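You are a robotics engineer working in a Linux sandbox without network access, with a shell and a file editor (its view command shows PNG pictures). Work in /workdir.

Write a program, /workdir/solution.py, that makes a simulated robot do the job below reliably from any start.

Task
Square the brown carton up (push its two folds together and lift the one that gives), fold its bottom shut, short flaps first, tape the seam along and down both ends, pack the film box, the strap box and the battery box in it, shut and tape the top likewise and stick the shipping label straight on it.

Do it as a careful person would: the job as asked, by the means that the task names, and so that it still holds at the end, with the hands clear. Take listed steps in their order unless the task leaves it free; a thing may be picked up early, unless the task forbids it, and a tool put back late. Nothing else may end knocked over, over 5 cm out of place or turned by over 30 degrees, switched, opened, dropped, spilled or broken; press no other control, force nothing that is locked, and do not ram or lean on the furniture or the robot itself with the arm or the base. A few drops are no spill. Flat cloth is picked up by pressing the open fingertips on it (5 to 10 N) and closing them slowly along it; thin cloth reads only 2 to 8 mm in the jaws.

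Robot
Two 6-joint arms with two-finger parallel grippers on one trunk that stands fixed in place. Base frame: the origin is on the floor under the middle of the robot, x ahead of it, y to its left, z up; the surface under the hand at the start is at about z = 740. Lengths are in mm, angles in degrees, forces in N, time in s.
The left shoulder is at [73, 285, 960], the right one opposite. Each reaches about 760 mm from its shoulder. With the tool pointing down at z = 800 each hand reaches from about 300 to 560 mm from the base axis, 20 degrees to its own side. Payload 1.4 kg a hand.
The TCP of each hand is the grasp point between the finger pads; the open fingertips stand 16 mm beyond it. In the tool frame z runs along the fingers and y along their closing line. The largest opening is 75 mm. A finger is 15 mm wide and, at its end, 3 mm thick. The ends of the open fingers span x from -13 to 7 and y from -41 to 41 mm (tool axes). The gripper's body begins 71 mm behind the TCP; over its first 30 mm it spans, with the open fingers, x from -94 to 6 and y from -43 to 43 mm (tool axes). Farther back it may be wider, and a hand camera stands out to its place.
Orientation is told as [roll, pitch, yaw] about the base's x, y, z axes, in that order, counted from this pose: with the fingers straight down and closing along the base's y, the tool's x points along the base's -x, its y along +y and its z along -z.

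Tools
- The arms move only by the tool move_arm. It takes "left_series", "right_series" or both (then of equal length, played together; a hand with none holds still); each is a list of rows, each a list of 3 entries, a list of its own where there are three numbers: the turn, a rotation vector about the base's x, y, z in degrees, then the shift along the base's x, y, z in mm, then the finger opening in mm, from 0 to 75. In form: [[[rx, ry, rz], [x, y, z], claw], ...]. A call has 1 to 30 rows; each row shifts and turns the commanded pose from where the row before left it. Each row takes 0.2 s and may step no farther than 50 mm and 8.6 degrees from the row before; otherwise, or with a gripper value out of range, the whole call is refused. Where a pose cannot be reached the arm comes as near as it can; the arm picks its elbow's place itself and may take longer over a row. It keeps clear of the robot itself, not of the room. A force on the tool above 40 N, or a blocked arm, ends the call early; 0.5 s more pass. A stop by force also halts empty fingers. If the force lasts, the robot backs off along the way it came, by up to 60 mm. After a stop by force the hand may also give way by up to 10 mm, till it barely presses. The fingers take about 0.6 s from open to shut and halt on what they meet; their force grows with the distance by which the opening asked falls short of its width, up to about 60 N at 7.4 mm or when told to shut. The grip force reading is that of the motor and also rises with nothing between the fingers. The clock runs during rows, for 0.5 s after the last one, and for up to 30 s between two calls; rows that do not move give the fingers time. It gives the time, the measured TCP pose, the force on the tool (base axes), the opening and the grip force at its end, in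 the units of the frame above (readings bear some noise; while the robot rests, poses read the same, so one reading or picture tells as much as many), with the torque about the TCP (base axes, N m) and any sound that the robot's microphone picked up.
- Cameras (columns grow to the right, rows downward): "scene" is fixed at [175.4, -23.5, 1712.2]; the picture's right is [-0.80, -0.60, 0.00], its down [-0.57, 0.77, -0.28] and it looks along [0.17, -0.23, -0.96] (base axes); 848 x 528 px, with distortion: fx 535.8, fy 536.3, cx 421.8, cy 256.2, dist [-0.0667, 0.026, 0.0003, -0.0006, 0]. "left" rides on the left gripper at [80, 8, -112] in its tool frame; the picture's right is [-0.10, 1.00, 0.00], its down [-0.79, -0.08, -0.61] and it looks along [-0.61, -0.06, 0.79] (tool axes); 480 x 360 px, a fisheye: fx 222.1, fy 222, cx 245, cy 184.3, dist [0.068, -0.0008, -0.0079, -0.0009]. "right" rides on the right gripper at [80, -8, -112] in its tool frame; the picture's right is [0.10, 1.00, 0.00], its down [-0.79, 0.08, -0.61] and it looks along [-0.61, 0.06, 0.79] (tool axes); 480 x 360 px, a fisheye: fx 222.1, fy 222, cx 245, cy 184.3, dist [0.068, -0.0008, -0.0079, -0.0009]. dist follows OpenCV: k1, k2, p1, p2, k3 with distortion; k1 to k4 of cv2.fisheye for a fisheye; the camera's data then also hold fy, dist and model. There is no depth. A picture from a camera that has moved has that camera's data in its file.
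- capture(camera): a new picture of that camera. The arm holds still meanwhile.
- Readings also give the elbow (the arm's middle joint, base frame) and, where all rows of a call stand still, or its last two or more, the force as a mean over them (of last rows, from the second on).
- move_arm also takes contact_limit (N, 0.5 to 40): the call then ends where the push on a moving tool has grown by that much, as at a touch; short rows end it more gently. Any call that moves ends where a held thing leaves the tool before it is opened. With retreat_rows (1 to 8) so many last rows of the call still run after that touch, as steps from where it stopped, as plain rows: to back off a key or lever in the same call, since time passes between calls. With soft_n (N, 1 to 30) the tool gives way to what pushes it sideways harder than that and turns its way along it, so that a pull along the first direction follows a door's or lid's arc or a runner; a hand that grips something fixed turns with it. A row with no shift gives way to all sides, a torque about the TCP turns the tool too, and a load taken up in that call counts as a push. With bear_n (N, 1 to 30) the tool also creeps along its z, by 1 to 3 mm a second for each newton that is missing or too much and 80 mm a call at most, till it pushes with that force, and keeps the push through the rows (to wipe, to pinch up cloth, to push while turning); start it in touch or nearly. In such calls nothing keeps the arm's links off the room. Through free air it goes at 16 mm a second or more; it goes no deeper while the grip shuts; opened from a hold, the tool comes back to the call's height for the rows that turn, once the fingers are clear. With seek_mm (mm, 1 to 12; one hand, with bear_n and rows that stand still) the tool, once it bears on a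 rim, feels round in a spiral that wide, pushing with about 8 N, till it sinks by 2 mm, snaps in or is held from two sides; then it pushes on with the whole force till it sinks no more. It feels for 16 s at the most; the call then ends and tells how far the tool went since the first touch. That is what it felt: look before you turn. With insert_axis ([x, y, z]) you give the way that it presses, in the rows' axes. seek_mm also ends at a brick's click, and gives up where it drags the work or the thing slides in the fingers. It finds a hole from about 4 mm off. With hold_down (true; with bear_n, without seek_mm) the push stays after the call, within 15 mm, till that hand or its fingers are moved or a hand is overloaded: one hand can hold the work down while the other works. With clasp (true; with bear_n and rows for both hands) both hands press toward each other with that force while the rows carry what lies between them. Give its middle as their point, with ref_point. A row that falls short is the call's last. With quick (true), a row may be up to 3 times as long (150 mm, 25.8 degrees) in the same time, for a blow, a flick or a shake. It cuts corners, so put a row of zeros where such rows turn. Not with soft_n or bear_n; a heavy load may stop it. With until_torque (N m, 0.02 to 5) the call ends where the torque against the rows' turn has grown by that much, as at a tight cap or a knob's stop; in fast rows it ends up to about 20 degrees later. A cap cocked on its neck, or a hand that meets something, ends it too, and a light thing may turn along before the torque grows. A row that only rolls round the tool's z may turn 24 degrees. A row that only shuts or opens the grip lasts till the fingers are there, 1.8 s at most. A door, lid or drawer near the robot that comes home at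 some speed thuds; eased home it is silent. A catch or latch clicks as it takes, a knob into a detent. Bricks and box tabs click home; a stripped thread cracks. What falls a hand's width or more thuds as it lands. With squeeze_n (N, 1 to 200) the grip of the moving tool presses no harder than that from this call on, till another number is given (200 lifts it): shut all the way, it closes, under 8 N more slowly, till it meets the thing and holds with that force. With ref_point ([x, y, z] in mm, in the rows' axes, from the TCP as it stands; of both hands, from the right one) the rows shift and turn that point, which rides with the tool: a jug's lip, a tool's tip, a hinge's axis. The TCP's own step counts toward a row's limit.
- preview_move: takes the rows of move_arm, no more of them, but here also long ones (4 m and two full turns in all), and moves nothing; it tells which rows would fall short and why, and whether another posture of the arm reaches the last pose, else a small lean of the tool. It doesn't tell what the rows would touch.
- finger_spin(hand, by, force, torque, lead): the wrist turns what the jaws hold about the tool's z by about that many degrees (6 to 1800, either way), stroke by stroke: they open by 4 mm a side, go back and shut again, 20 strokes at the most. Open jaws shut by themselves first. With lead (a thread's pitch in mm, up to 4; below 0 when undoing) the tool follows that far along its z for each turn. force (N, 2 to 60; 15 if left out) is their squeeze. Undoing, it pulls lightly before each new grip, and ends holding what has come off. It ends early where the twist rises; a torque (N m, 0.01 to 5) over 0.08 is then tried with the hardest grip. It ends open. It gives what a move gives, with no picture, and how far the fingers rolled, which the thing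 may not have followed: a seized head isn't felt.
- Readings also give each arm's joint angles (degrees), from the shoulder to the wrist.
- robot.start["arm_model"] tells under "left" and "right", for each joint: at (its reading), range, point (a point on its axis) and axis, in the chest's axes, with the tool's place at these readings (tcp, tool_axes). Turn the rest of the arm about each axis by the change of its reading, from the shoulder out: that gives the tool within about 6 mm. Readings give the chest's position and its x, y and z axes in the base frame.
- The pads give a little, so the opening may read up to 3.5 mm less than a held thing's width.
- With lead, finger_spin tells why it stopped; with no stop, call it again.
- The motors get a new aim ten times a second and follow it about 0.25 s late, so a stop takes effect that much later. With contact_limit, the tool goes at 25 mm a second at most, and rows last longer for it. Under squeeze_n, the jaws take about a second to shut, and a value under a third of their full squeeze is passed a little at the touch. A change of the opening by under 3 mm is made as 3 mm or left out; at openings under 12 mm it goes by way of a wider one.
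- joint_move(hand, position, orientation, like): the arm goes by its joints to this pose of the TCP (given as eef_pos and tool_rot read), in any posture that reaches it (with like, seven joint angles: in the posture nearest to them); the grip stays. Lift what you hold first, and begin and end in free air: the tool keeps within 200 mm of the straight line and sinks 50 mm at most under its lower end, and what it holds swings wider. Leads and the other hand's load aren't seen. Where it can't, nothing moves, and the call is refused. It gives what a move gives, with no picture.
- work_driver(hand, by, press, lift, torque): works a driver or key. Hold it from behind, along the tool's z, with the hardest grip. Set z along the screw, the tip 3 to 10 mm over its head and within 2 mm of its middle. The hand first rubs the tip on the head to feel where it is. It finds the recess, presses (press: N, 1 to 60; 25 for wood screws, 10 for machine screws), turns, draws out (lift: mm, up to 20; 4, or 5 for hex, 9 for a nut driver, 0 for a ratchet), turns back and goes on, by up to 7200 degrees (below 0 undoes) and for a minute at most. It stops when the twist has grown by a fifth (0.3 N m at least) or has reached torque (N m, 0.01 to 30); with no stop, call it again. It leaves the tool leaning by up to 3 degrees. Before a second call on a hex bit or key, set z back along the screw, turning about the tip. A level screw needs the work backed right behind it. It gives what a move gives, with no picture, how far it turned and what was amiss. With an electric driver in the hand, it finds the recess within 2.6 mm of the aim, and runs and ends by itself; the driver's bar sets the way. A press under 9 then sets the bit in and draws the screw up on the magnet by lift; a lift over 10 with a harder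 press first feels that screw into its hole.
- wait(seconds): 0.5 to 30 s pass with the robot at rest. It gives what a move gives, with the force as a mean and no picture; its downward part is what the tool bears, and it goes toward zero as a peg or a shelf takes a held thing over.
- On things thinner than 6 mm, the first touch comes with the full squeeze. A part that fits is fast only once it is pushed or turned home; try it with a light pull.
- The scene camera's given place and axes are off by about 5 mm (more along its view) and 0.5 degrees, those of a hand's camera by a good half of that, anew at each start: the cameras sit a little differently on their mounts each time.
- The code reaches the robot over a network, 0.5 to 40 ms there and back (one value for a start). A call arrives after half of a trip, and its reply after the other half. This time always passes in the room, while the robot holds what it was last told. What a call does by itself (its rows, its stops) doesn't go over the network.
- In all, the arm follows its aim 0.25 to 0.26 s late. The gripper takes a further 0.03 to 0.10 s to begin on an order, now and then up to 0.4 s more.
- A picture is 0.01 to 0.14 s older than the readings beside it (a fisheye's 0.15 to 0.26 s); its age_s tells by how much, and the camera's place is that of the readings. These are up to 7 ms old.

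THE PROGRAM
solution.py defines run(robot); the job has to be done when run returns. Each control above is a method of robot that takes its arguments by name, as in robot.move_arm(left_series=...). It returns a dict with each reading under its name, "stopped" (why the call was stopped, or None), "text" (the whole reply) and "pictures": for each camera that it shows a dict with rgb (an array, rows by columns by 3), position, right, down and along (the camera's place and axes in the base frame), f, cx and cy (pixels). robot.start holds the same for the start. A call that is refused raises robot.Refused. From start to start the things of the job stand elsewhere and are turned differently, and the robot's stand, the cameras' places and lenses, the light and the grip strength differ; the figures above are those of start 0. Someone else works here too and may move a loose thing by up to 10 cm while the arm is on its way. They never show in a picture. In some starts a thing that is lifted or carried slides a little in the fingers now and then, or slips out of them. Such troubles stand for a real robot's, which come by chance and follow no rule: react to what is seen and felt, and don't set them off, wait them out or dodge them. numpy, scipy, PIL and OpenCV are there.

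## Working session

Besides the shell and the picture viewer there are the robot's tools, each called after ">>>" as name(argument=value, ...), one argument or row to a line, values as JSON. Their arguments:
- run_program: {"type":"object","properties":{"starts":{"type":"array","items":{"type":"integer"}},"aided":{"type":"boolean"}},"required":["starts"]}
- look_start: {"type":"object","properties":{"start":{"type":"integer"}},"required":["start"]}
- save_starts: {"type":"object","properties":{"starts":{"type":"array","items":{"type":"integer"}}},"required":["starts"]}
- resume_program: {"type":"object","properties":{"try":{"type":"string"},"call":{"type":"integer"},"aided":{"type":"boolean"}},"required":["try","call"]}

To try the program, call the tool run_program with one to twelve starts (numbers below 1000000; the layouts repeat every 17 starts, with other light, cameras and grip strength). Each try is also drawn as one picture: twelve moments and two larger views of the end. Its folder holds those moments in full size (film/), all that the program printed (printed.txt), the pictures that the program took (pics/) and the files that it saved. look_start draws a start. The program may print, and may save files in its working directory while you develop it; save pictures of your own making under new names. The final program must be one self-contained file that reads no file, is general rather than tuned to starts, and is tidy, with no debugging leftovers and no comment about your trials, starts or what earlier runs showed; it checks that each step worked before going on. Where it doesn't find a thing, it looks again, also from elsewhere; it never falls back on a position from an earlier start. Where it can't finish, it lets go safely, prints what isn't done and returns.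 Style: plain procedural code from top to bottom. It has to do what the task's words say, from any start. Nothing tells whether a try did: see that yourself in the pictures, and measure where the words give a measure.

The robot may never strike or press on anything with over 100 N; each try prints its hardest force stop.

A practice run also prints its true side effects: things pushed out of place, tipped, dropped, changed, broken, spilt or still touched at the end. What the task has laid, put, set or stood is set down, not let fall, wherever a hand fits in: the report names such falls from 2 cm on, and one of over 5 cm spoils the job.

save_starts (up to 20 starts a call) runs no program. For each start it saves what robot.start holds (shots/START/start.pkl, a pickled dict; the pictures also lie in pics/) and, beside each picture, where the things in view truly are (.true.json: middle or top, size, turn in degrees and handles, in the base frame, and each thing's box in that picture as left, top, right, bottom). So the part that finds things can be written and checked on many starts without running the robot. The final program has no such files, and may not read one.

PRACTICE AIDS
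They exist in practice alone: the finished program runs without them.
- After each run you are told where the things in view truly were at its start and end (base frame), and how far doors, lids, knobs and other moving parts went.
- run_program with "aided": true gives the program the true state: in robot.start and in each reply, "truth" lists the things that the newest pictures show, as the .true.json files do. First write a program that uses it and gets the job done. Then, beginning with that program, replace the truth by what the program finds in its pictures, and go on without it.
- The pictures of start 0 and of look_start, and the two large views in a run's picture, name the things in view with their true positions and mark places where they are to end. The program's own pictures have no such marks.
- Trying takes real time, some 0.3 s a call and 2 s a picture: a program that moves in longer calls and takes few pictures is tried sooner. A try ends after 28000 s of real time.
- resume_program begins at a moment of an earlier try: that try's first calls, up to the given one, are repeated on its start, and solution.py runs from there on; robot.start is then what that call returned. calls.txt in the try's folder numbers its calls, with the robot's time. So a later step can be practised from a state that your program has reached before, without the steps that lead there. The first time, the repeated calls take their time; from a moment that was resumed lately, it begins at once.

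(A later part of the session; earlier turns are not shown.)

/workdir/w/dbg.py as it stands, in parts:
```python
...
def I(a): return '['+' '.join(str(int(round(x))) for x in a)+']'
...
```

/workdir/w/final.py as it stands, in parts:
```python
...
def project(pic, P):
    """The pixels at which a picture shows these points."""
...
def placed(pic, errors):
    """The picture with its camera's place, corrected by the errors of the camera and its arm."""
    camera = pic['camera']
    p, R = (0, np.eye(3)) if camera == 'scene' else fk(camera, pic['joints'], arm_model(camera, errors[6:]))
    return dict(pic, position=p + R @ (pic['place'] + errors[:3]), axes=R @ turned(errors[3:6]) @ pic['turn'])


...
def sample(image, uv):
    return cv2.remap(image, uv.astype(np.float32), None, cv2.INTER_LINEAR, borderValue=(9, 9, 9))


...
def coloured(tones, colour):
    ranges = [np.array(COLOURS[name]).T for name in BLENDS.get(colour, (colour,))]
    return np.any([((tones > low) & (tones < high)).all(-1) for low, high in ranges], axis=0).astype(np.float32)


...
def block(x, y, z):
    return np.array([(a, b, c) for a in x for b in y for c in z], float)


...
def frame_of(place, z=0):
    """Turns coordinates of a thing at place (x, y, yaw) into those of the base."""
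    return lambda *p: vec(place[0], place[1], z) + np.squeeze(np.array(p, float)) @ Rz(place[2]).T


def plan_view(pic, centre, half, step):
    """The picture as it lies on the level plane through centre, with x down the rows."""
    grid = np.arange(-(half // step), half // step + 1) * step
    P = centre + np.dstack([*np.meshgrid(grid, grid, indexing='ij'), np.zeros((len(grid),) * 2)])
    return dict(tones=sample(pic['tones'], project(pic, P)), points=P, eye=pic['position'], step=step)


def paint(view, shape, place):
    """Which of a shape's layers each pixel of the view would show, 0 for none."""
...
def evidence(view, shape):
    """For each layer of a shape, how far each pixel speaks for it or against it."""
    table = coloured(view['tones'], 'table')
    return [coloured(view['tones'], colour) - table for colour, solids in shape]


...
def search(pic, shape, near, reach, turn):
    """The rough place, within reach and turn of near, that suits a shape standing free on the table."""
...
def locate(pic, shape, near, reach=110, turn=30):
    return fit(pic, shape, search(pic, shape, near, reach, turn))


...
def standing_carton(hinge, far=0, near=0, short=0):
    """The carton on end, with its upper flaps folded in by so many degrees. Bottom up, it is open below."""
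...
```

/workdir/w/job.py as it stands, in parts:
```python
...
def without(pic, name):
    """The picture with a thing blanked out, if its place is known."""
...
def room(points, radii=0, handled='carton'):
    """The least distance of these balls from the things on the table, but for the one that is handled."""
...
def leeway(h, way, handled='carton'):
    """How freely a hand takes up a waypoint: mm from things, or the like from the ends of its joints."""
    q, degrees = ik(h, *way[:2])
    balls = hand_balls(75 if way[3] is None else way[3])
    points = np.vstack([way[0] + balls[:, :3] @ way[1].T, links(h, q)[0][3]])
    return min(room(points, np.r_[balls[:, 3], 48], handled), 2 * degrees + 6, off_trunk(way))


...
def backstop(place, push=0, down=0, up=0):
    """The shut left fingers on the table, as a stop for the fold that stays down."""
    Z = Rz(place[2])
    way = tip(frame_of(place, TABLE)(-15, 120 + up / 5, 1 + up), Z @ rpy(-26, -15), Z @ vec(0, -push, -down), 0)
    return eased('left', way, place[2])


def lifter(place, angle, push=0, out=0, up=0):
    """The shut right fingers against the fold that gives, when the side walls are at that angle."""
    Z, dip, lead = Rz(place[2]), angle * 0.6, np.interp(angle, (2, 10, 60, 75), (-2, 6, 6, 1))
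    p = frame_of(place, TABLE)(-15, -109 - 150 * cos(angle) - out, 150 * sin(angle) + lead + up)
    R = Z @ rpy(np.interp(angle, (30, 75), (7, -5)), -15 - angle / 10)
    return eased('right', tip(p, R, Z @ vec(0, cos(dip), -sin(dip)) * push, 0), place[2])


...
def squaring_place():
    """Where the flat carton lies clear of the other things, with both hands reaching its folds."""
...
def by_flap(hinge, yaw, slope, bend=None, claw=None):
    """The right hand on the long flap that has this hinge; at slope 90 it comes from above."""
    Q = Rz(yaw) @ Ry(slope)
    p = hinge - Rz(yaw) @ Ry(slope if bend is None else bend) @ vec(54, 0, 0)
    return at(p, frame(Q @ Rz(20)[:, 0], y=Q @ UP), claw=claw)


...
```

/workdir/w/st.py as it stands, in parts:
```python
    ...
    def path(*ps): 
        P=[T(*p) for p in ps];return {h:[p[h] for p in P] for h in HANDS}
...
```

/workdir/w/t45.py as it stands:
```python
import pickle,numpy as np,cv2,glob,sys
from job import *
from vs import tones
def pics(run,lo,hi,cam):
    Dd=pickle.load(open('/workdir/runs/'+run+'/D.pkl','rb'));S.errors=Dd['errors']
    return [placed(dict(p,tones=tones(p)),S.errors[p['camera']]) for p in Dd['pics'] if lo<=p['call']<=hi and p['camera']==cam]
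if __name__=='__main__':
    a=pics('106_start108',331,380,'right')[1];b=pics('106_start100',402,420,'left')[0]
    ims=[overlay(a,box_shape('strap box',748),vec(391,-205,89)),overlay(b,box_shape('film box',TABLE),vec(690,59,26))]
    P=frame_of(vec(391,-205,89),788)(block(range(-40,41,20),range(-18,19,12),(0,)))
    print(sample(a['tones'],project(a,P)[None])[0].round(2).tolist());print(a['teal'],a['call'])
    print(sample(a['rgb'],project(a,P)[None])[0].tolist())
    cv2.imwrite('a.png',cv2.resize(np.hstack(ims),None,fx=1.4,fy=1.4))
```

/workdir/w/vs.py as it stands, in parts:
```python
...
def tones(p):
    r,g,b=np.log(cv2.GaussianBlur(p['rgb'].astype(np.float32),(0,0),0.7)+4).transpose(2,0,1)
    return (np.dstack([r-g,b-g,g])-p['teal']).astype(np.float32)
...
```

```bash
cd /workdir/w; cat > ld.py <<'E'
import re,os,pickle,glob
from job import *
def load(run,step,nth=0):
    t=open('/workdir/runs/'+run+'/log.txt').read()
    call,tm=re.findall(r'== step %d call (\d+) t ([\d.]+)'%step,t)[nth]
    mt=os.path.getmtime('/workdir/runs/'+run+'/log.txt')
    for f in sorted(glob.glob('st3/'+tm+'_*'),key=lambda f:abs(os.path.getmtime(f)-mt)):
        n,c,st=pickle.load(open(f,'rb'))
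        if n==step and c==int(call):
            S.__dict__.update(st);return True
    return False
E
cat > t61.py <<'E'
from ld import *
runs=sorted(os.path.basename(r) for r in glob.glob('/workdir/runs/112_*')+glob.glob('/workdir/runs/106_*'))
for r in runs:
    try:
        if not load(r,2): continue
    except IndexError: continue
    g=squaring_place()
    outline = np.vstack([block((-126, 126), np.linspace(-260, 110, 12), (0,)),block(np.linspace(-126, 126, 9), (-260, 110), (0,))])
    def parts(place):
        W = frame_of(place, TABLE)
        ways = [('left', backstop(place)), ('right', lifter(place, 2, out=20)),('right', by_flap(W(-51, 0, 156), place[2], 35))]
        return I([room(W(outline))]+[leeway(h,w) for h,w in ways])
    print(r,int(r.split('start')[1])%17,g,parts(g),parts(g+(14,0,0)),parts(g+(0,12,0)),parts(g+(0,-12,0)),parts(g+(0,-24,0)))
E
python3 t61.py
```

```text
106_start100 15 [ 445. -140.    0.] [46 48 31 17] [44 45 28 31] [58 42 38 17] [35 55 21 17] [23 64 13 17]
106_start101 16 [ 445. -120.    0.] [46 25 30 17] [43 25 27 31] [58 24 37 17] [34 28 20 17] [22 34 12 17]
106_start102 0 [ 420. -120.   10.] [51 45 15 13] [49 41 13 27] [53 42 23 13] [40 50 4 13] [28 55 -8 13]
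106_start103 1 [ 445. -230.  -20.] [17 14 48 8] [11 2 45 10] [5 17 53 8] [10 14 37 8] [0 12 27 8]
106_start104 2 [ 445. -270.    0.] [37 45 25 38] [32 40 22 38] [26 37 35 26] [27 47 16 45] [16 48 8 48]
106_start105 3 [ 445. -180.    0.] [43 25 34 17] [43 29 32 31] [31 24 40 17] [40 27 24 17] [28 31 15 17]
106_start106 4 [ 445. -220.   -5.] [27 33 22 10] [30 31 20 24] [17 33 32 10] [16 34 13 10] [7 34 5 10]
106_start107 5 [ 445. -230.  -20.] [15 14 44 8] [9 2 41 10] [3 15 51 8] [5 13 33 8] [0 12 23 8]
106_start108 6 [ 445. -230.    0.] [30 29 14 17] [27 33 12 31] [20 29 22 17] [19 28 4 17] [7 28 -7 22]
106_start109 7 [ 445. -120.    0.] [37 21 20 17] [37 16 18 31] [26 20 30 17] [28 25 12 17] [16 31 2 17]
106_start110 8 [ 445. -150.    0.] [57 25 49 17] [56 25 47 31] [45 24 57 17] [64 27 41 17] [52 31 34 17]
106_start111 9 [ 420. -120.   10.] [51 45 15 13] [49 41 13 27] [53 42 23 13] [40 50 4 13] [28 55 -8 13]
112_start201 14 [ 436.4 -120.     0. ] [17 -1 -2 9] [16 -7 -5 23] [7 -8 10 9] [6 10 -10 9] [0 17 -10 9]
112_start206 2 [ 445. -270.    0.] [34 46 21 38] [32 40 19 38] [28 37 31 26] [23 47 13 46] [11 48 3 49]
112_start208 4 [ 445. -100.    5.] [22 26 -6 27] [20 21 -8 33] [34 22 6 27] [10 32 -10 27] [0 40 -10 27]
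112_start209 5 [ 445. -120.    0.] [45 30 30 17] [42 37 27 31] [56 30 38 17] [33 33 20 17] [21 39 12 17]
112_start211 7 [ 445. -120.    0.] [35 24 16 17] [35 18 14 31] [31 22 25 17] [23 29 8 17] [12 35 -3 17]
112_start212 8 [ 445. -150.    0.] [54 24 51 17] [52 25 49 31] [42 24 60 17] [65 25 43 17] [55 29 36 17]
112_start213 9 [ 436.8 -130.     0. ] [23 4 6 9] [22 -2 3 23] [12 -6 15 9] [14 15 -5 9] [3 20 -10 9]
112_start214 10 [ 445. -240.    0.] [46 26 32 17] [44 21 30 31] [34 20 39 17] [36 31 22 20] [24 37 14 32]
112_start215 11 [ 445. -120.    0.] [45 30 30 17] [42 37 27 31] [56 30 38 17] [33 33 20 17] [21 39 12 17]
112_start216 12 [ 445. -280.   15.] [29 7 7 47] [30 5 4 61] [17 -5 17 47] [23 17 -5 47] [11 22 -10 47]
112_start217 13 [ 445. -280.    0.] [49 14 33 38] [46 13 31 42] [41 4 40 35] [37 20 23 41] [25 25 14 44]
112_start218 14 [ 436.8 -130.     0. ] [23 4 6 9] [22 -2 3 23] [12 -6 15 9] [14 15 -5 9] [3 20 -10 9]
```

```bash
cd /workdir/w; cat > t62.py <<'E'
from t45 import *
from ld import load
run='112_start214'
load(run,16)
Dd=pickle.load(open('/workdir/runs/'+run+'/D.pkl','rb'))
ps=[placed(dict(p,tones=tones(p)),S.errors[p['camera']]) for p in Dd['pics'] if 604<=p['call']<=625]
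print([(p['call'],p['camera']) for p in ps])
sh=standing_carton(S.hinge,**S.flaps)
ims=[]
for p in ps[:3]:
    place,q=locate(p,sh,S.carton,40,12)
    print(p['camera'],place,q,fit(p,sh,vec(441,-180,-4),()))
    v=plan_view(p,vec(430,-180,830),250,1)
    rgb=sample(np.ascontiguousarray(p['rgb'][:,:,::-1]),project(p,v['points']))
    rgb=np.clip(rgb*1.6,0,255).astype(np.uint8)
    e=evidence(v,sh)[0]
    cl=np.dstack([coloured(v['tones'],'table'),coloured(v['tones'],'dark')*0.3,coloured(v['tones'],'taped card')])*255
    cl=cl.astype(np.uint8).copy()
    for pl,c in ((place,(0,255,255)),(vec(441,-180,-4),(0,255,0))):
        m=paint(v,sh,pl);cs,_=cv2.findContours(m,cv2.RETR_LIST,cv2.CHAIN_APPROX_NONE);cv2.drawContours(cl,cs,-1,c,1)
    ims.append(np.vstack([rgb,cl]))
cv2.imwrite('a.png',np.hstack(ims))
E
python3 t62.py
```

```text
[(605, 'scene'), (608, 'right'), (612, 'left'), (617, 'scene')]
scene [ 421.  -185.    -5.1] 0.397766887283383 (array([ 441., -180.,   -4.]), np.float64(0.1097135929686316))
right [ 419.  -184.    -8.5] 0.6571539224941302 (array([ 441., -180.,   -4.]), np.float64(0.5514128728414442))
left [ 433.  -186.    -5.5] 0.33818816323623674 (array([ 441., -180.,   -4.]), np.float64(0.2907656497094831))
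```

View /workdir/w/a.png

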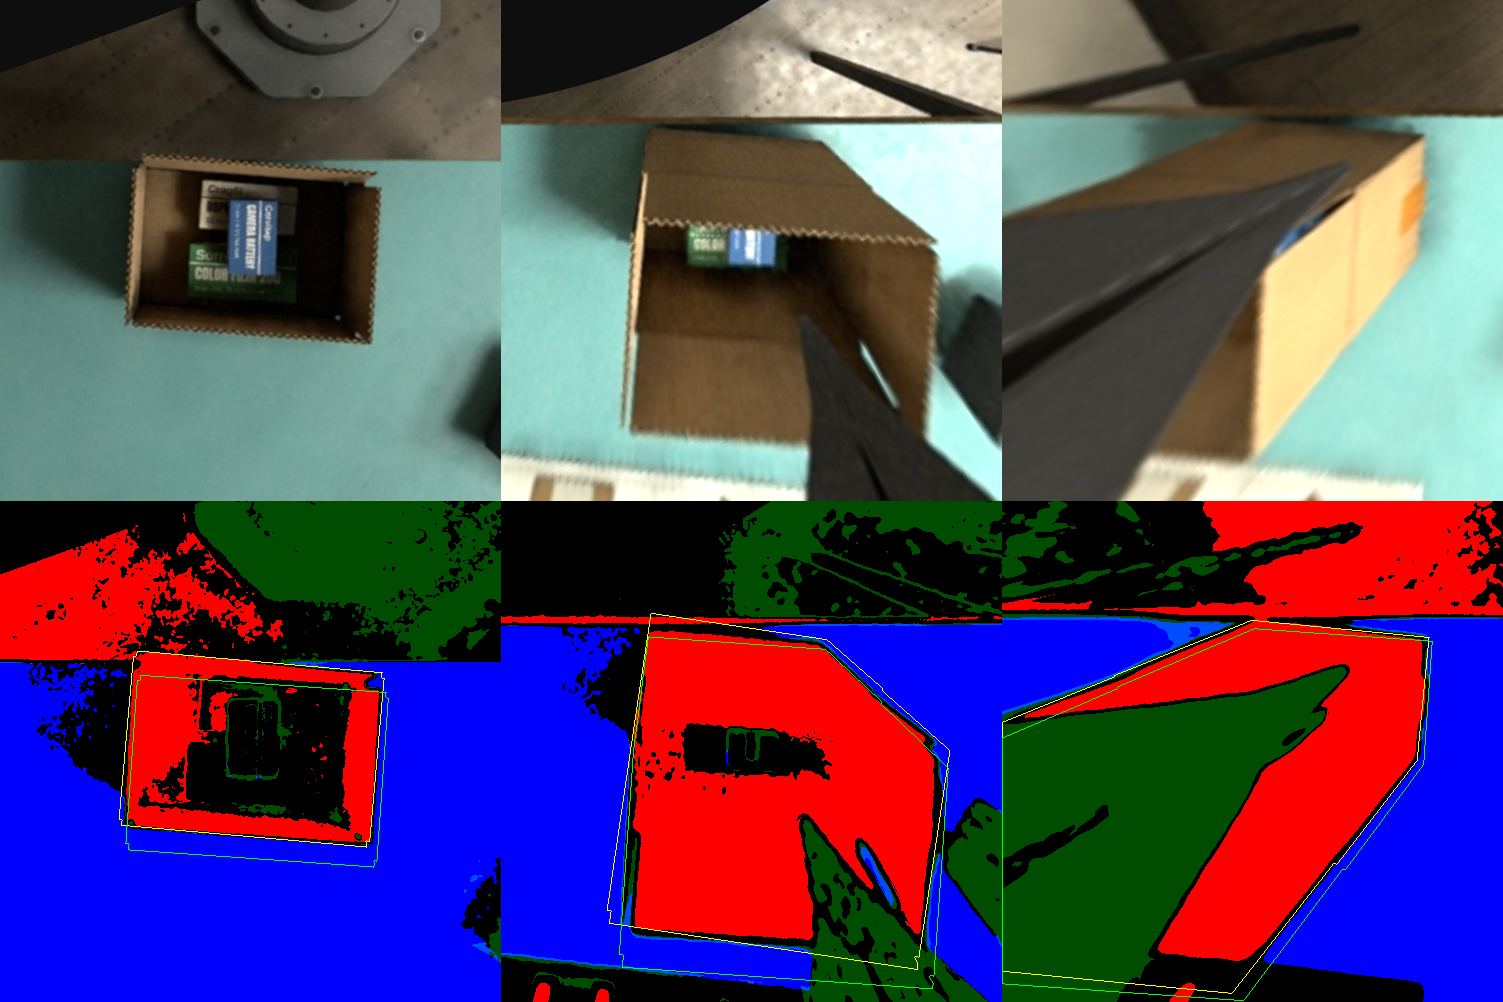

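```bash
cd /workdir/runs; grep -n -E 'ba(to|T)|== step' 112_start214/log.txt | awk -F: '$1>0' | sed -n '/step 11/,/step 16/p' | cut -c1-190 | head -70; for f in 112_*/log.txt 106_*/log.txt 11[01]_*/log.txt; do echo -n "$f "; awk '/== step (16|15) /{p=1} p' $f | grep -m1 'see carton' | grep -oE '(ba|fr|le|ri)to=[-0-9]+' | tr '\n' ' '; echo; done
```

```text
122:== step 11 call 366 t 785.3
131:    carried  babofl=90 batofl=6 bawa=91 frbofl=90 frtofl=-4 lebofl=90 lewa=89 ribofl=92 riwa=89 [458 -214 743] 90.0 1
140:    carried  babofl=90 batofl=6 bawa=91 frtofl=-4 lebofl=90 lewa=89 ribofl=90 riwa=89 [377 -211 792] 90.0 90
142:  see carton right [486 -208 0] q0.81 lying  batofl=6 bawa=91 frbofl=90 frtofl=-4 lebofl=90 lewa=89 ribofl=90 riwa=89 [377 -211 792] 90.0 90
147:== step 12 call 434 t 921.0
156:    in  babofl=90 batofl=6 bawa=91 frbofl=90 frtofl=-6 lebofl=90 lewa=89 ribofl=90 riwa=89 [377 -216 793] 92.0 90
157:== step 13 call 453 t 954.1
159:  see carton right [421 -213 3] q0.75 standing  batofl=6 bawa=91 frbofl=90 frtofl=-6 lebofl=90 lewa=89 ribofl=90 riwa=89 [368 -216 792] 91.0 90
168:  see carton right [452 -318 0] q0.73 standing  batofl=6 bawa=91 frbofl=90 frtofl=-6 lebofl=90 lewa=89 ribofl=90 riwa=89 [381 -313 792] 88.0 90
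180:    in  babofl=90 batofl=5 bawa=91 frbofl=90 frtofl=-6 lebofl=90 lewa=89 ribofl=90 riwa=89 [389 -316 792] 90.0 90
181:== step 14 call 519 t 1094.3
183:  see carton right [464 -316 4] q0.68 standing  batofl=5 bawa=91 frbofl=90 frtofl=-6 lebofl=90 lewa=89 ribofl=90 riwa=89 [392 -316 792] 90.0 90
196:    in  babofl=90 batofl=5 bawa=91 frbofl=90 frtofl=-6 lebofl=90 lewa=89 ribofl=90 riwa=89
197:== step 15 call 567 t 1201.4
198:  see carton right [464 -317 3] q0.68 standing  babofl=90 batofl=5 bawa=91 frbofl=90 frtofl=-6 lebofl=90 lewa=89 ribofl=90 riwa=89 [392 -316 792] 90.0 90
204:    carried  babofl=90 batofl=5 bawa=91 frbofl=90 lebofl=90 lewa=89 ribofl=90 riwa=89 [364 -176 792] 85.0 90
205:  see carton right [421 -182 -9] q0.68 standing  batofl=5 bawa=91 frbofl=90 frtofl=-6 lebofl=90 lewa=89 ribofl=90 riwa=89 [364 -175 792] 86.0 90
207:== step 16 call 604 t 1278.0
112_start201/log.txt 
112_start206/log.txt 
112_start208/log.txt 
112_start209/log.txt 
112_start211/log.txt 
112_start212/log.txt 
112_start213/log.txt 
112_start214/log.txt 
112_start215/log.txt 
112_start216/log.txt 
112_start217/log.txt 
112_start218/log.txt 
106_start100/log.txt 
106_start101/log.txt 
106_start102/log.txt 
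106_start103/log.txt 
106_start104/log.txt 
106_start105/log.txt 
106_start106/log.txt 
106_start107/log.txt 
106_start108/log.txt 
106_start109/log.txt 
106_start110/log.txt 
106_start111/log.txt 
111_start102/log.txt 
111_start103/log.txt 
111_start105/log.txt 
111_start107/log.txt 
111_start110/log.txt 
111_start201/log.txt 
111_start206/log.txt 
111_start208/log.txt 
```

```bash
cd /workdir/runs; sed -n 95,146p 112_start214/log.txt | sed -E 's/(ba|fr|le|ri)(bofl|wa)=[-0-9]+ ?//g' | cut -c1-150;  for f in 112_*/log.txt 106_*/log.txt 099*/log.txt; do echo -n "$f "; for s in 3 7 11 12 16; do echo -n " | $s: "; awk -v s=$s '$0 ~ "== step "s" "{p=1} p' $f | grep -m1 'see carton' | grep -oE '(ba|fr|le|ri)tofl=[-0-9]+' | sed 's/tofl//' | tr '\n' ' '; done; echo; done
```

```text
 roller [4 46 12] [-2 -3 -2] 21.9 6 left [-1 2 -5] 4
    taped  frtofl=-7 [345 -199 862] -85.0 89
heard ['heard: rip', 'heard: rip', 'heard: rip', 'heard: rip, rip, rip', 'heard: snap']
== step 8 call 303 t 639.2
  see carton scene [406 -198 5] q0.89 standing  [345 -199 862] -85.0 89
 l tip[518 -140 886] err[0 1 2][0 0 0] F[-10 7 -1] w0.0
 r tip[343 -304 883] err[1 2 -1][0 0 0] F[6 -2 1] w0.0
    spun  frtofl=-6 [432 -139 866] -179.0 90
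  see carton scene [417 -219 -90] q0.87 standing  [432 -139 866] -179.0 90
== step 9 call 319 t 681.8
  see carton scene [416 -219 -90] q0.87 standing  [432 -139 866] -179.0 90
 l tip[485 -106 887] err[1 0 3][0 0 0] F[-9 6 -1] w0.0
 r tip[374 -341 881] err[-2 0 -3][0 0 0] F[6 -1 0] w0.0
    spun  frtofl=-6 [509 -219 866] 90.0 90
  see carton scene [418 -221 -181] q0.89 standing  [509 -219 866] 90.0 90
== step 10 call 331 t 710.5
  see carton scene [418 -220 0] q0.89 standing  [509 -219 866] 90.0 90
  see tape gun right [540 -590 22] q0.73  true [550 -589 769] 21.0
 r tip[493 -628 754] err[-1 -1 0][-1 0 0] F[-1 2 4] w21.9
 roller [2 -121 -38] [4 -10 -2] 21.9 1 left [5 -1 7] 48
 roller [3 -122 -24] [-1 -6 -10] 21.9 2 left [5 -1 6] 47
 roller [6 -123 -7] [-1 -7 -8] 21.9 3 left [5 -1 6] 48
 roller [7 -106 24] [0 -1 -8] 21.9 3 left [2 3 -3] 52
 roller [5 -96 14] [1 -1 8] 21.9 4 left [2 3 -3] 37
 roller [9 46 15] [-3 -4 -2] 21.9 7 left [1 3 -3] 8
    taped  frtofl=-6 [509 -215 866] 91.0 90
heard ['heard: rip', 'heard: rip', 'heard: rip', 'heard: rip', 'heard: rip, rip, rip', 'heard: snap']
== step 11 call 366 t 785.3
  see carton scene [445 -218 0] q0.79 lying  [509 -215 866] 91.0 90
 r tip[413 -213 917] err[3 5 17][1 -1 1] F[1 1 17] w0.0
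   stance bottom up
  see carton scene [422 -218 1] q0.89 standing  [512 -215 866] 91.0 90
clasp {'left': (-55, 35), 'right': (-75, 55)} [76 38] 11
  P [384 -219 869] 0 theta 1 mid [437 -215 868] grip [53 8] [55 -4] Fy [19 -14]
  P [445 -220 929] 60 theta 79 mid [460 -213 888] grip [44 -3] [45 -11] Fy [13 -6]
  P [450 -220 855] 70 theta 91 mid [460 -213 820] grip [41 -6] [43 -10] Fy [15 -8]
    carried  batofl=6 frtofl=-4 [458 -214 743] 90.0 1
  see carton scene [445 -215 1] q0.88 lying  [458 -214 743] 90.0 1
 r tip[406 -211 899] err[-4 5 -1][0 0 1] F[-1 1 4] w0.0
 r tip[403 -211 896] err[-7 5 18][1 0 1] F[0 1 18] w0.0
   stance on its side
clasp {'left': (-70, 55), 'right': (-75, 55)} [48 51] 10.4
  P [424 -215 819] 0 theta 91 mid [460 -210 820] grip [11 -34] [-12 -44] Fy [14 -14]
  P [430 -220 865] 60 theta 152 mid [458 -212 845] grip [-4 -32] [-19 -31] Fy [15 -7]
  P [435 -220 814] 70 theta 180 mid [454 -210 792] grip [-6 -26] [-21 -29] Fy [15 -8]
    carried  batofl=6 frtofl=-4 [377 -211 792] 90.0 90
  see carton scene [460 -214 1] q0.68 lying  [377 -211 792] 90.0 90
  see carton right [486 -208 0] q0.81 lying  batofl=6 frtofl=-4 [377 -211 792] 90.0 90
 r tip[453 -201 897] err[2 7 -3][1 -1 1] F[0 1 2] w0.0
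 r tip[452 -202 874] err[1 6 -4][1 -1 1] F[1 1 3] w0.0
   stance upright
  see carton scene [434 -214 0] q0.82 standing  [377 -211 792] 90.0 90
112_start201/log.txt  | 3:  | 7:  | 11:  | 12:  | 16: 
112_start206/log.txt  | 3:  | 7:  | 11:  | 12:  | 16: 
112_start208/log.txt  | 3:  | 7:  | 11:  | 12:  | 16: 
112_start209/log.txt  | 3:  | 7:  | 11:  | 12:  | 16: 
112_start211/log.txt  | 3:  | 7:  | 11:  | 12:  | 16: 
112_start212/log.txt  | 3:  | 7:  | 11:  | 12:  | 16: 
112_start213/log.txt  | 3:  | 7:  | 11:  | 12:  | 16: 
112_start214/log.txt  | 3:  | 7:  | 11:  | 12:  | 16: ba=5 fr=-6 
112_start215/log.txt  | 3:  | 7:  | 11:  | 12:  | 16: 
112_start216/log.txt  | 3:  | 7:  | 11:  | 12:  | 16: 
112_start217/log.txt  | 3:  | 7:  | 11:  | 12:  | 16: 
112_start218/log.txt  | 3:  | 7:  | 11:  | 12:  | 16: 
106_start100/log.txt  | 3:  | 7:  | 11:  | 12:  | 16: 
106_start101/log.txt  | 3:  | 7:  | 11:  | 12:  | 16: 
106_start102/log.txt  | 3:  | 7:  | 11:  | 12:  | 16: 
106_start103/log.txt  | 3:  | 7:  | 11:  | 12:  | 16: 
106_start104/log.txt  | 3:  | 7:  | 11:  | 12:  | 16: 
106_start105/log.txt  | 3:  | 7:  | 11:  | 12:  | 16: 
106_start106/log.txt  | 3:  | 7:  | 11:  | 12:  | 16: 
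106_start107/log.txt  | 3:  | 7:  | 11:  | 12:  | 16: 
106_start108/log.txt  | 3:  | 7:  | 11:  | 12:  | 16: 
106_start109/log.txt  | 3:  | 7:  | 11:  | 12:  | 16: 
106_start110/log.txt  | 3:  | 7:  | 11:  | 12:  | 16: 
106_start111/log.txt  | 3:  | 7:  | 11:  | 12:  | 16: 
099_start59/log.txt  | 3:  | 7:  | 11:  | 12:  | 16: 
099_start60/log.txt  | 3:  | 7:  | 11:  | 12:  | 16: 
099_start61/log.txt  | 3:  | 7:  | 11:  | 12:  | 16: 
099_start62/log.txt  | 3:  | 7:  | 11:  | 12:  | 16: 
099_start63/log.txt  | 3:  | 7:  | 11:  | 12:  | 16: 
099_start64/log.txt  | 3:  | 7:  | 11:  | 12:  | 16: 
099_start65/log.txt  | 3:  | 7:  | 11:  | 12:  | 16: 
099_start66/log.txt  | 3:  | 7:  | 11:  | 12:  | 16: 
099_start67/log.txt  | 3:  | 7:  | 11:  | 12:  | 16: 
099_start73/log.txt  | 3:  | 7:  | 11:  | 12:  | 16: 
099_start74/log.txt  | 3:  | 7:  | 11:  | 12:  | 16: 
099_start87/log.txt  | 3:  | 7:  | 11:  | 12:  | 16: 
```

```bash
cd /workdir/runs; sed -n 14,96p 112_start214/log.txt | sed -E 's/(ba|fr|le|ri)(wa)=[-0-9]+ ?//g; s/bofl/B/g; s/tofl/T/g' | cut -c1-150; grep -l tofl */log.txt | while read f; do echo -n "$f: "; awk '/== step 16 /{exit} /== step/{s=$3} /tofl/{print s, $0}' $f | grep -oE '^[0-9]+|(ba|fr|le|ri)tofl=[-0-9]+' | tr '\n' ' ' | cut -c1-100; echo; done | grep -E '^(09[7-9]|1)' | grep tofl
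```

```text
squaring place [ 445. -240.    0.]
 r tip[434 -315 751] err[-10 -1 4][0 1 0] F[7 -1 12] w74.7
  see carton scene [439 -247 -3] q0.88 0  [455 -243 742] -93.0 0
 l tip[433 -127 746] err[3 -1 5][0 -1 0] F[-5 6 3] w0.0
 r tip[412 -525 743] err[0 0 -1][0 0 1] F[-2 0 4] w0.0
 l tip[430 -134 743] err[1 -1 5][-1 0 0] F[-7 28 12] w0.0
 r tip[404 -480 766] err[-9 14 -5][3 1 0] F[0 -28 0] w0.0
 l tip[431 -129 743] err[2 -1 4][-1 0 0] F[4 0 3] w0.0
 r tip[412 -432 861] err[-4 7 -6][2 1 0] F[4 -8 2] w0.0
 r tip[427 -232 844] err[4 6 16][4 -1 -1] F[-1 -4 13] w50.7
    135  frB=1 [461 -231 742] -93.0 0
  see carton scene [447 -216 -3] q0.90 85  [460 -233 742] -93.0 0
   rivals [(85, np.float64(0.9), np.float64(0.83)), (90, np.float64(0.9), np.float64(0.83)), (95, np.float64(0.9), np.float64(0.84)), (80, np.float64(
== step 3 call 94 t 207.4
  see carton scene [445 -243 -3] q0.90 lying  [460 -233 742] -93.0 0
  see film box scene [596 -40 20] q0.71  true [609 -36 759] 20.0
  see strap box scene [456 -27 -30] q0.85  true [468 -23 760] 150.0
  see battery box scene [427 106 75] q0.78  true [440 110 755] 75.0
work place [ 430. -220.    0.]
 r tip[371 -228 946] err[8 -1 20][0 -5 0] F[1 -1 -3] w2.7
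 r tip[494 -215 973] err[0 -1 16][0 -1 0] F[-9 0 4] w2.7
    stand  baB=14 baT=7 [358 -213 873] -90.0 93
  see carton scene [412 -215 0] q0.66 standing  [348 -212 866] -90.0 90
  see carton right [407 -218 -10] q0.77 standing  [348 -212 866] -90.0 90
== step 4 call 117 t 247.7
  see carton scene [412 -214 0] q0.66 standing  [348 -212 866] -90.0 90
  see carton right [403 -217 -11] q0.78 standing  [348 -212 866] -90.0 90
 l tip[444 -115 932] err[27 -6 62][-7 -6 2] F[3 3 16] w75.0
 r tip[408 -317 913] err[33 5 44][4 -9 0] F[-6 -4 25] w75.0
    arc  baB=-29 baT=20 frB=-15 frT=-18 leB=50 riB=66 riT=-2 [381 -198 863] -89.0 90
 l tip[449 -133 926] err[35 -18 51][-7 -8 3] F[0 4 9] w20.4
 r tip[407 -321 920] err[33 -6 45][-1 -10 -1] F[-4 -2 15] w21.0
    short  baB=-11 baT=20 frB=-8 frT=-17 leB=56 riB=63 riT=-2 [385 -208 863] -92.0 90
Trying to fold the short bottom flaps: they do not go down far enough.
  see carton right [406 -216 -13] q0.63 standing  baB=-11 baT=8 frB=-1 frT=-4 leB=32 riB=37 riT=-1 [352 -211 866] -91.0 90
  see carton left [423 -224 0] q0.69 standing  frB=-1 leB=32 leT=1 [352 -211 866] -91.0 90
 l tip[414 -122 872] err[-2 -7 2][-2 0 0] F[4 -5 3] w75.0
 r tip[412 -331 869] err[-4 1 -1][1 1 0] F[0 1 5] w74.7
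    arc  baB=-11 frB=-2 frT=-7 leB=128 riB=132 [352 -215 862] -91.0 89
 l tip[413 -122 876] err[0 0 2][0 -1 1] F[-3 3 2] w18.9
 r tip[407 -327 870] err[-7 -1 -5][-1 2 -1] F[5 -2 0] w18.6
    short  baB=-11 frB=-2 frT=-7 leB=155 riB=160 [348 -217 862] -92.0 89
== step 5 call 159 t 345.3
  see carton scene [415 -217 0] q0.72 standing  [350 -207 862] -92.0 89
 l tip[432 -131 925] err[-5 2 0][0 0 0] F[1 -1 8] w2.7
    down  baB=79 frB=-1 frT=-6 leB=90 riB=93 [353 -212 862] -90.0 89
== step 6 call 178 t 385.8
  see carton scene [412 -213 0] q0.80 standing  [351 -208 862] -89.0 89
 l tip[393 -129 923] err[3 0 -2][0 -1 1] F[-4 2 6] w2.4
    down  baB=46 frB=80 frT=-7 leB=90 leT=1 riB=93 [351 -213 862] -88.0 89
== step 7 call 197 t 427.5
  see tape gun scene [551 -616 11] q0.79  
  see carton scene [412 -211 0] q0.85 standing  [350 -206 862] -89.0 89
  see tape gun right [553 -618 11] q0.68  true [564 -616 769] 10.0
 r tip[502 -649 750] err[1 -4 -3][-1 0 -1] F[0 -3 4] w21.9
   hub 158 162
 l tip[411 -137 922] err[0 -1 -1][0 -1 0] F[0 2 10] w62.1
    hold  baB=83 baT=8 frB=83 frT=-7 leB=90 riB=93 [349 -208 862] -88.0 89
   hub 158 169
Trying to tape one end of the bottom: the tape gun has slid in the fingers.
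  see tape gun scene [545 -608 22] q0.80  
  see tape gun right [548 -609 22] q0.63  true [558 -608 769] 21.0
STOP row 2 (right hand): the force on the tool passed its limit at 40 N 
Trying to tape one end of the bottom: an arm was stopped on its way.
  see tape gun scene [546 -599 15] q0.80  
  see carton scene [408 -197 4] q0.84 standing  [347 -196 862] -86.0 89
  see tape gun right [548 -599 14] q0.65  true [559 -599 769] 13.0
 r tip[500 -633 755] err[2 -5 1][-1 0 -1] F[-2 1 4] w21.9
 l tip[403 -123 921] err[0 0 -1][1 -1 0] F[0 0 12] w62.4
    hold  baB=84 baT=8 frB=84 frT=-7 leB=90 riB=93 [345 -197 862] -86.0 89
   hub 159 163
 roller [-2 -94 10] [-2 -1 5] 21.9 1 left [0 0 -6] 32
 roller [5 42 11] [-2 -4 -1] 21.9 4 left [1 0 -6] 5
    taped  baB=90 frB=90 frT=-7 leB=90 riB=93 [346 -197 862] -86.0 89
heard ['heard: rip', 'heard: rip, rip, rip', 'heard: snap']
   hub 159 163
 roller [0 -122 -37] [4 -9 -1] 21.9 1 left [-1 0 -1] 49
 roller [4 -123 -25] [0 -8 -9] 21.9 1 left [0 -1 0] 48
 roller [5 -123 -7] [0 -8 -9] 21.9 2 left [0 -1 0] 49
 roller [6 -107 25] [0 0 -9] 21.9 2 left [0 2 -4] 51
 roller [0 -91 10] [-1 -1 7] 21.9 3 left [0 2 -4] 33
 roller [4 46 12] [-2 -3 -2] 21.9 6 left [-1 2 -5] 4
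    taped  baB=90 frB=90 frT=-7 leB=90 riB=93 [345 -199 862] -85.0 89
097_start56/log.txt: 3 batofl=7 letofl=1 4 letofl=1 4 letofl=1 5 batofl=1 letofl=1 6 batofl=1 frtofl=1 letofl=1 7 letofl=
097_start57/log.txt: 3 batofl=7 letofl=1 4 batofl=2 letofl=1 4 frtofl=1 letofl=1 5 batofl=3 letofl=1 6 batofl=1 letofl=1 
097_start58/log.txt: 3 batofl=5 letofl=1 4 letofl=1 4 frtofl=1 letofl=1 5 batofl=3 letofl=1 6 letofl=1 7 batofl=1 letofl=
097_start68/log.txt: 3 batofl=5 letofl=1 4 frtofl=1 letofl=1 4 frtofl=1 letofl=1 5 batofl=2 letofl=1 6 letofl=1 7 batofl=
097_start69/log.txt: 3 batofl=6 4 batofl=2 4 frtofl=1 5 batofl=2 6 batofl=1 7 batofl=1 7 batofl=3 7 batofl=2 8 batofl=1 9
097_start70/log.txt: 3 batofl=6 letofl=1 4 batofl=2 letofl=1 4 frtofl=1 letofl=1 5 batofl=2 letofl=1 6 batofl=2 letofl=1 
098_start58/log.txt: 11 letofl=1 11 letofl=1 12 letofl=1 12 letofl=1 ritofl=2 
099_start59/log.txt: 3 batofl=5 4 batofl=1 4 frtofl=2 5 batofl=4 10 frtofl=1 11 frtofl=1 12 frtofl=1 14 batofl=-1 letofl=
099_start60/log.txt: 3 batofl=4 5 batofl=2 6 batofl=1 7 batofl=1 7 batofl=3 7 batofl=1 8 batofl=1 9 batofl=1 11 frtofl=1 
099_start61/log.txt: 3 batofl=7 4 batofl=2 4 frtofl=2 5 batofl=2 6 batofl=2 7 batofl=1 7 batofl=1 7 batofl=2 7 batofl=2 1
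099_start62/log.txt: 3 batofl=6 frtofl=1 3 frtofl=1 4 frtofl=1 4 frtofl=2 4 frtofl=2 5 batofl=2 6 batofl=1 frtofl=1 7 bat
099_start63/log.txt: 3 batofl=4 4 frtofl=2 4 frtofl=2 6 batofl=1 7 batofl=2 7 batofl=2 7 batofl=1 8 batofl=1 9 batofl=1 
099_start64/log.txt: 3 batofl=8 4 batofl=2 4 frtofl=2 5 frtofl=1 6 batofl=2 7 batofl=1 7 batofl=2 7 batofl=2 8 batofl=1 9
099_start65/log.txt: 3 batofl=6 4 frtofl=1 5 batofl=1 7 batofl=2 7 batofl=1 11 frtofl=1 12 frtofl=1 14 batofl=-1 
099_start66/log.txt: 3 batofl=6 3 frtofl=2 3 frtofl=2 4 frtofl=2 4 frtofl=1 4 frtofl=1 5 batofl=1 6 batofl=2 7 batofl=1 7
099_start67/log.txt: 3 batofl=7 4 frtofl=1 4 frtofl=1 5 batofl=2 6 batofl=1 frtofl=2 7 frtofl=1 7 batofl=2 7 batofl=2 9 b
099_start73/log.txt: 3 batofl=6 letofl=1 4 batofl=1 letofl=1 4 frtofl=2 letofl=1 5 batofl=2 letofl=1 6 batofl=1 letofl=1 
099_start74/log.txt: 3 batofl=5 letofl=1 4 letofl=1 4 frtofl=2 letofl=1 5 batofl=2 letofl=1 6 batofl=2 letofl=1 7 batofl=
099_start87/log.txt: 3 batofl=5 letofl=1 4 frtofl=1 4 frtofl=2 5 batofl=1 7 frtofl=1 7 batofl=2 7 batofl=1 8 batofl=1 11 
104_start64/log.txt: 17 ritofl=1 17 letofl=129 ritofl=118 17 letofl=134 ritofl=132 17 letofl=134 ritofl=132 18 batofl=80 
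106_start100/log.txt: 3 batofl=8 4 frtofl=1 4 frtofl=1 5 frtofl=1 6 batofl=2 frtofl=1 letofl=1 7 batofl=2 frtofl=1 letofl=
106_start101/log.txt: 3 batofl=6 4 frtofl=1 5 frtofl=1 6 batofl=2 7 batofl=1 7 batofl=1 7 batofl=1 7 batofl=9 frtofl=-1 7 
106_start102/log.txt: 3 batofl=7 letofl=1 4 frtofl=1 letofl=1 4 frtofl=1 letofl=1 5 batofl=3 letofl=1 6 letofl=1 7 batofl=
106_start103/log.txt: 3 batofl=6 letofl=1 4 batofl=2 letofl=1 4 letofl=1 5 frtofl=1 letofl=1 6 letofl=1 7 letofl=1 7 letof
106_start104/log.txt: 3 batofl=6 4 batofl=1 frtofl=1 4 frtofl=2 5 batofl=2 6 batofl=2 7 batofl=2 7 batofl=3 7 batofl=2 8 b
106_start105/log.txt: 3 batofl=8 letofl=1 4 frtofl=2 letofl=1 4 frtofl=2 letofl=1 5 frtofl=1 letofl=1 6 frtofl=2 letofl=1 
106_start106/log.txt: 3 batofl=4 4 frtofl=2 4 frtofl=1 5 batofl=2 6 batofl=1 
106_start107/log.txt: 3 batofl=6 letofl=1 4 letofl=1 4 frtofl=1 letofl=1 5 batofl=2 letofl=1 6 letofl=1 7 batofl=1 letofl=
106_start108/log.txt: 3 batofl=8 letofl=1 4 batofl=2 letofl=1 4 frtofl=1 letofl=1 5 batofl=2 letofl=1 6 batofl=2 letofl=1 
106_start109/log.txt: 3 batofl=7 letofl=1 4 letofl=1 4 frtofl=1 letofl=1 5 batofl=3 letofl=1 6 batofl=1 letofl=1 7 batofl=
106_start110/log.txt: 3 batofl=5 4 batofl=1 4 frtofl=2 5 batofl=3 6 batofl=2 7 batofl=2 7 batofl=2 7 batofl=1 8 batofl=1 9
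106_start111/log.txt: 3 batofl=4 4 frtofl=2 5 batofl=2 6 batofl=1 7 batofl=1 
112_start201/log.txt: 3 batofl=5 4 frtofl=2 4 frtofl=2 7 batofl=2 7 batofl=2 8 batofl=1 9 batofl=1 11 frtofl=1 11 frtofl=1
112_start206/log.txt: 3 batofl=8 4 frtofl=2 5 batofl=2 6 batofl=2 7 batofl=2 7 batofl=2 7 batofl=1 8 batofl=1 9 batofl=1 1
112_start208/log.txt: 3 batofl=4 4 frtofl=1 4 frtofl=2 5 batofl=4 6 batofl=2 7 batofl=1 frtofl=1 7 batofl=2 7 batofl=1 11 
112_start209/log.txt: 3 batofl=6 letofl=1 4 batofl=1 letofl=1 4 letofl=1 5 batofl=2 letofl=1 6 batofl=1 letofl=1 7 batofl=
112_start211/log.txt: 3 batofl=7 letofl=1 4 frtofl=2 letofl=1 4 frtofl=2 letofl=1 5 batofl=4 letofl=1 6 batofl=1 letofl=1 
112_start212/log.txt: 3 batofl=5 4 frtofl=1 4 frtofl=2 5 batofl=2 6 batofl=1 7 batofl=1 7 batofl=2 7 batofl=1 8 batofl=1 1
112_start213/log.txt: 3 batofl=6 4 batofl=1 5 batofl=1 6 batofl=1 7 batofl=1 7 batofl=1 7 batofl=1 11 frtofl=1 11 frtofl=1
112_start214/log.txt: 3 batofl=7 4 batofl=20 frtofl=-18 ritofl=-2 4 batofl=20 frtofl=-17 ritofl=-2 4 batofl=8 frtofl=-4 ri
112_start215/log.txt: 3 batofl=7 4 frtofl=1 4 frtofl=1 5 batofl=2 6 frtofl=1 7 batofl=1 9 batofl=1 11 frtofl=1 11 frtofl=1
112_start216/log.txt: 3 batofl=6 4 frtofl=2 4 frtofl=2 5 batofl=1 7 batofl=1 7 batofl=2 7 batofl=1 11 frtofl=1 11 frtofl=1
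112_start217/log.txt: 3 batofl=7 4 batofl=1 4 frtofl=2 5 batofl=2 7 batofl=1 7 batofl=2 7 batofl=1 11 frtofl=1 11 frtofl=1
112_start218/log.txt: 3 batofl=5 4 frtofl=1 5 batofl=1 frtofl=1 6 batofl=2 frtofl=1 7 batofl=1 7 batofl=2 7 batofl=1 8 bat
```

```bash
cd /workdir/runs; python3 - <<'E'
import glob,re,numpy as np
rows=[]
for f in sorted(glob.glob('1[01]*/log.txt')+glob.glob('099*/log.txt')):
    step=None;prev=None
    for l in open(f):
        m=re.match(r'== step (\d+)',l)
        if m: step=int(m.group(1))
        m=re.match(r'  see carton (\w+) \[(-?\d+) (-?\d+) (-?\d+)\] q([\d.]+) (\S+) .*\[(-?\d+) (-?\d+) (-?\d+)\] (-?[\d.]+) (-?\d+)',l)
        if m and m.group(6)=='standing' and int(m.group(11))>80:
            e=(float(m.group(4))-float(m.group(10))-90+90)%180-90
            rows.append((f[:13],step,m.group(1),float(m.group(5)),e,m.group(2,3)))
for cam in ('scene','right','left'):
    for lo,hi in ((0.4,0.6),(0.6,0.7),(0.7,0.8),(0.8,1)):
        e=np.array([r[4] for r in rows if r[2]==cam and lo<=r[3]<hi])
        if len(e): print(cam,lo,hi,len(e),'rms',e.std().round(1),'max',abs(e).max())
for r in rows:
    if abs(r[4])>=5: print(r)
E
```

```text
scene 0.4 0.6 37 rms 0.8 max 3.0
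scene 0.6 0.7 106 rms 0.8 max 3.0
scene 0.7 0.8 135 rms 0.9 max 4.0
scene 0.8 1 696 rms 0.8 max 3.0
right 0.4 0.6 8 rms 1.1 max 3.0
right 0.6 0.7 62 rms 2.7 max 12.0
right 0.7 0.8 86 rms 3.1 max 11.0
right 0.8 1 1 rms 0.0 max 0.0
left 0.4 0.6 5 rms 0.4 max 1.0
left 0.6 0.7 55 rms 2.0 max 7.0
left 0.7 0.8 15 rms 3.6 max 8.0
('099_start61/l', 15, 'right', 0.73, 5.0, ('453', '-318'))
('099_start61/l', 16, 'right', 0.73, 5.0, ('454', '-317'))
('099_start62/l', 4, 'right', 0.71, -5.0, ('409', '-161'))
('106_start103/', 16, 'right', 0.73, 7.0, ('434', '-243'))
('106_start104/', 16, 'right', 0.67, 5.0, ('424', '-227'))
('106_start104/', 17, 'right', 0.65, 7.0, ('434', '-188'))
('106_start104/', 17, 'left', 0.65, 7.0, ('434', '-188'))
('106_start104/', 18, 'right', 0.73, 5.0, ('426', '-192'))
('112_start208/', 14, 'right', 0.72, 5.0, ('452', '-176'))
('112_start211/', 19, 'right', 0.67, -6.0, ('446', '-194'))
('112_start211/', 19, 'left', 0.67, -6.0, ('446', '-194'))
('112_start212/', 15, 'left', 0.76, -8.0, ('450', '-176'))
('112_start212/', 16, 'left', 0.77, -8.0, ('449', '-175'))
('112_start214/', 3, 'right', 0.77, -10.0, ('407', '-218'))
('112_start214/', 4, 'right', 0.78, -11.0, ('403', '-217'))
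('112_start214/', 4, 'right', 0.63, -12.0, ('406', '-216'))
('112_start214/', 15, 'right', 0.68, -5.0, ('421', '-182'))
('112_start214/', 15, 'left', 0.68, -5.0, ('421', '-182'))
('112_start214/', 16, 'right', 0.68, -5.0, ('421', '-184'))
('112_start214/', 16, 'left', 0.68, -5.0, ('421', '-184'))
('112_start215/', 3, 'right', 0.75, -8.0, ('402', '-161'))
('112_start215/', 4, 'right', 0.75, -8.0, ('404', '-159'))
```

```bash
cd /workdir/w; cat > t63.py <<'E'
from t45 import *
from ld import load
import re,os
from multiprocessing import Pool
def one(run):
    out=[]
    t=open('/workdir/runs/'+run+'/log.txt').read()
    try: Dd=pickle.load(open('/workdir/runs/'+run+'/D.pkl','rb'))
    except: return out
    for m in re.finditer(r'== step (\d+) call (\d+) t [\d.]+\n(.*?)(?=== step|\Z)',t,re.S):
        step,call=int(m.group(1)),int(m.group(2))
        if step not in (4,5,6,8,9,12,13,14,15,16,17,18,20,21,25,26): continue
        L=m.group(3).split('\n');sees=[]
        for l in L:
            if 'see carton' not in l: break
            sees.append(l)
        if not sees or all('scene' in l for l in sees): continue
        if not load(run,step): continue
        k=re.match(r'  see carton (\w+) \[(-?\d+) (-?\d+) (-?\d+)\] q([\d.]+) (\S+) .*\[(-?\d+) (-?\d+) (-?\d+)\] (-?[\d.]+) (-?\d+)',sees[-1])
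        if not k: continue
        place=vec(*map(float,k.group(2,3,4)));ty=float(k.group(10))
        p=[p for p in Dd['pics'] if p['call']>call and p['camera']=='scene'][0]
        p=without(placed(dict(p,tones=tones(p)),S.errors['scene']),'tape gun')
        sh=standing_carton(S.hinge,**S.flaps)
        a,q=fit(p,sh,place);b,qb=locate(p,sh,S.carton,40,12)
        e=lambda y:round((y-ty)%180-90)
        out.append(f"{run} {step} hand {I(place)} e{e(place[2])} | refined {I(a)} e{e(a[2])} q{q:.2f} | scene {I(b)} e{e(b[2])} q{qb:.2f}"+(' <<<' if abs(a-b).max()>4 or q<0.45 else ''))
    return out
runs=sorted(os.path.basename(r) for r in glob.glob('/workdir/runs/112_*')+glob.glob('/workdir/runs/106_*'))
with Pool(4) as P:
    R=sum(P.map(one,runs),[])
print(len(R))
print('\n'.join(r for r in R if '<<<' in r or re.search(r'e-?([4-9]|\d\d) ',r)))
E
nproc; time python3 t63.py
```

```text
2
68
106_start100 16 hand [461 -230 3] e4 | refined [453 -232 0] e1 q0.60 | scene [453 -232 -1] e0 q0.60
106_start103 15 hand [433 -243 3] e4 | refined [427 -243 -1] e0 q0.59 | scene [427 -243 -1] e0 q0.59
106_start103 16 hand [434 -243 6] e7 | refined [427 -243 -1] e0 q0.58 | scene [427 -243 -1] e0 q0.58
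106_start104 16 hand [428 -242 -3] e-4 | refined [419 -231 0] e-1 q0.51 | scene [419 -231 1] e0 q0.51
106_start104 17 hand [434 -188 8] e7 | refined [422 -194 1] e0 q0.51 | scene [423 -195 1] e0 q0.51
106_start104 18 hand [426 -192 6] e5 | refined [424 -194 1] e0 q0.71 | scene [424 -195 1] e0 q0.71
106_start110 17 hand [446 -177 -5] e-4 | refined [438 -178 -2] e-1 q0.62 | scene [438 -178 -1] e0 q0.62
112_start206 15 hand [407 -231 6] e4 | refined [407 -235 3] e1 q0.71 | scene [407 -235 2] e0 q0.71
112_start208 14 hand [452 -176 5] e5 | refined [441 -180 1] e1 q0.67 | scene [441 -180 0] e0 q0.68
112_start212 15 hand [450 -176 -8] e-8 | refined [439 -175 0] e0 q0.64 | scene [439 -174 0] e0 q0.64
112_start212 16 hand [449 -175 -8] e-8 | refined [439 -175 0] e0 q0.63 | scene [439 -174 0] e0 q0.64
112_start214 4 hand [403 -217 -11] e-11 | refined [412 -214 0] e0 q0.65 | scene [412 -214 0] e0 q0.65
112_start214 14 hand [464 -316 4] e4 | refined [448 -320 1] e1 q0.46 | scene [449 -318 0] e0 q0.45
112_start214 15 hand [464 -317 3] e3 | refined [450 -319 0] e0 q0.43 | scene [449 -319 0] e0 q0.44 <<<
112_start214 16 hand [421 -184 -9] e-5 | refined [421 -186 -5] e-1 q0.40 | scene [421 -185 -5] e-1 q0.40 <<<
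112_start215 4 hand [404 -159 -9] e-8 | refined [416 -162 -4] e-3 q0.71 | scene [415 -160 -3] e-2 q0.70
real	0m5.974s
user	0m7.181s
sys	0m3.386s
```

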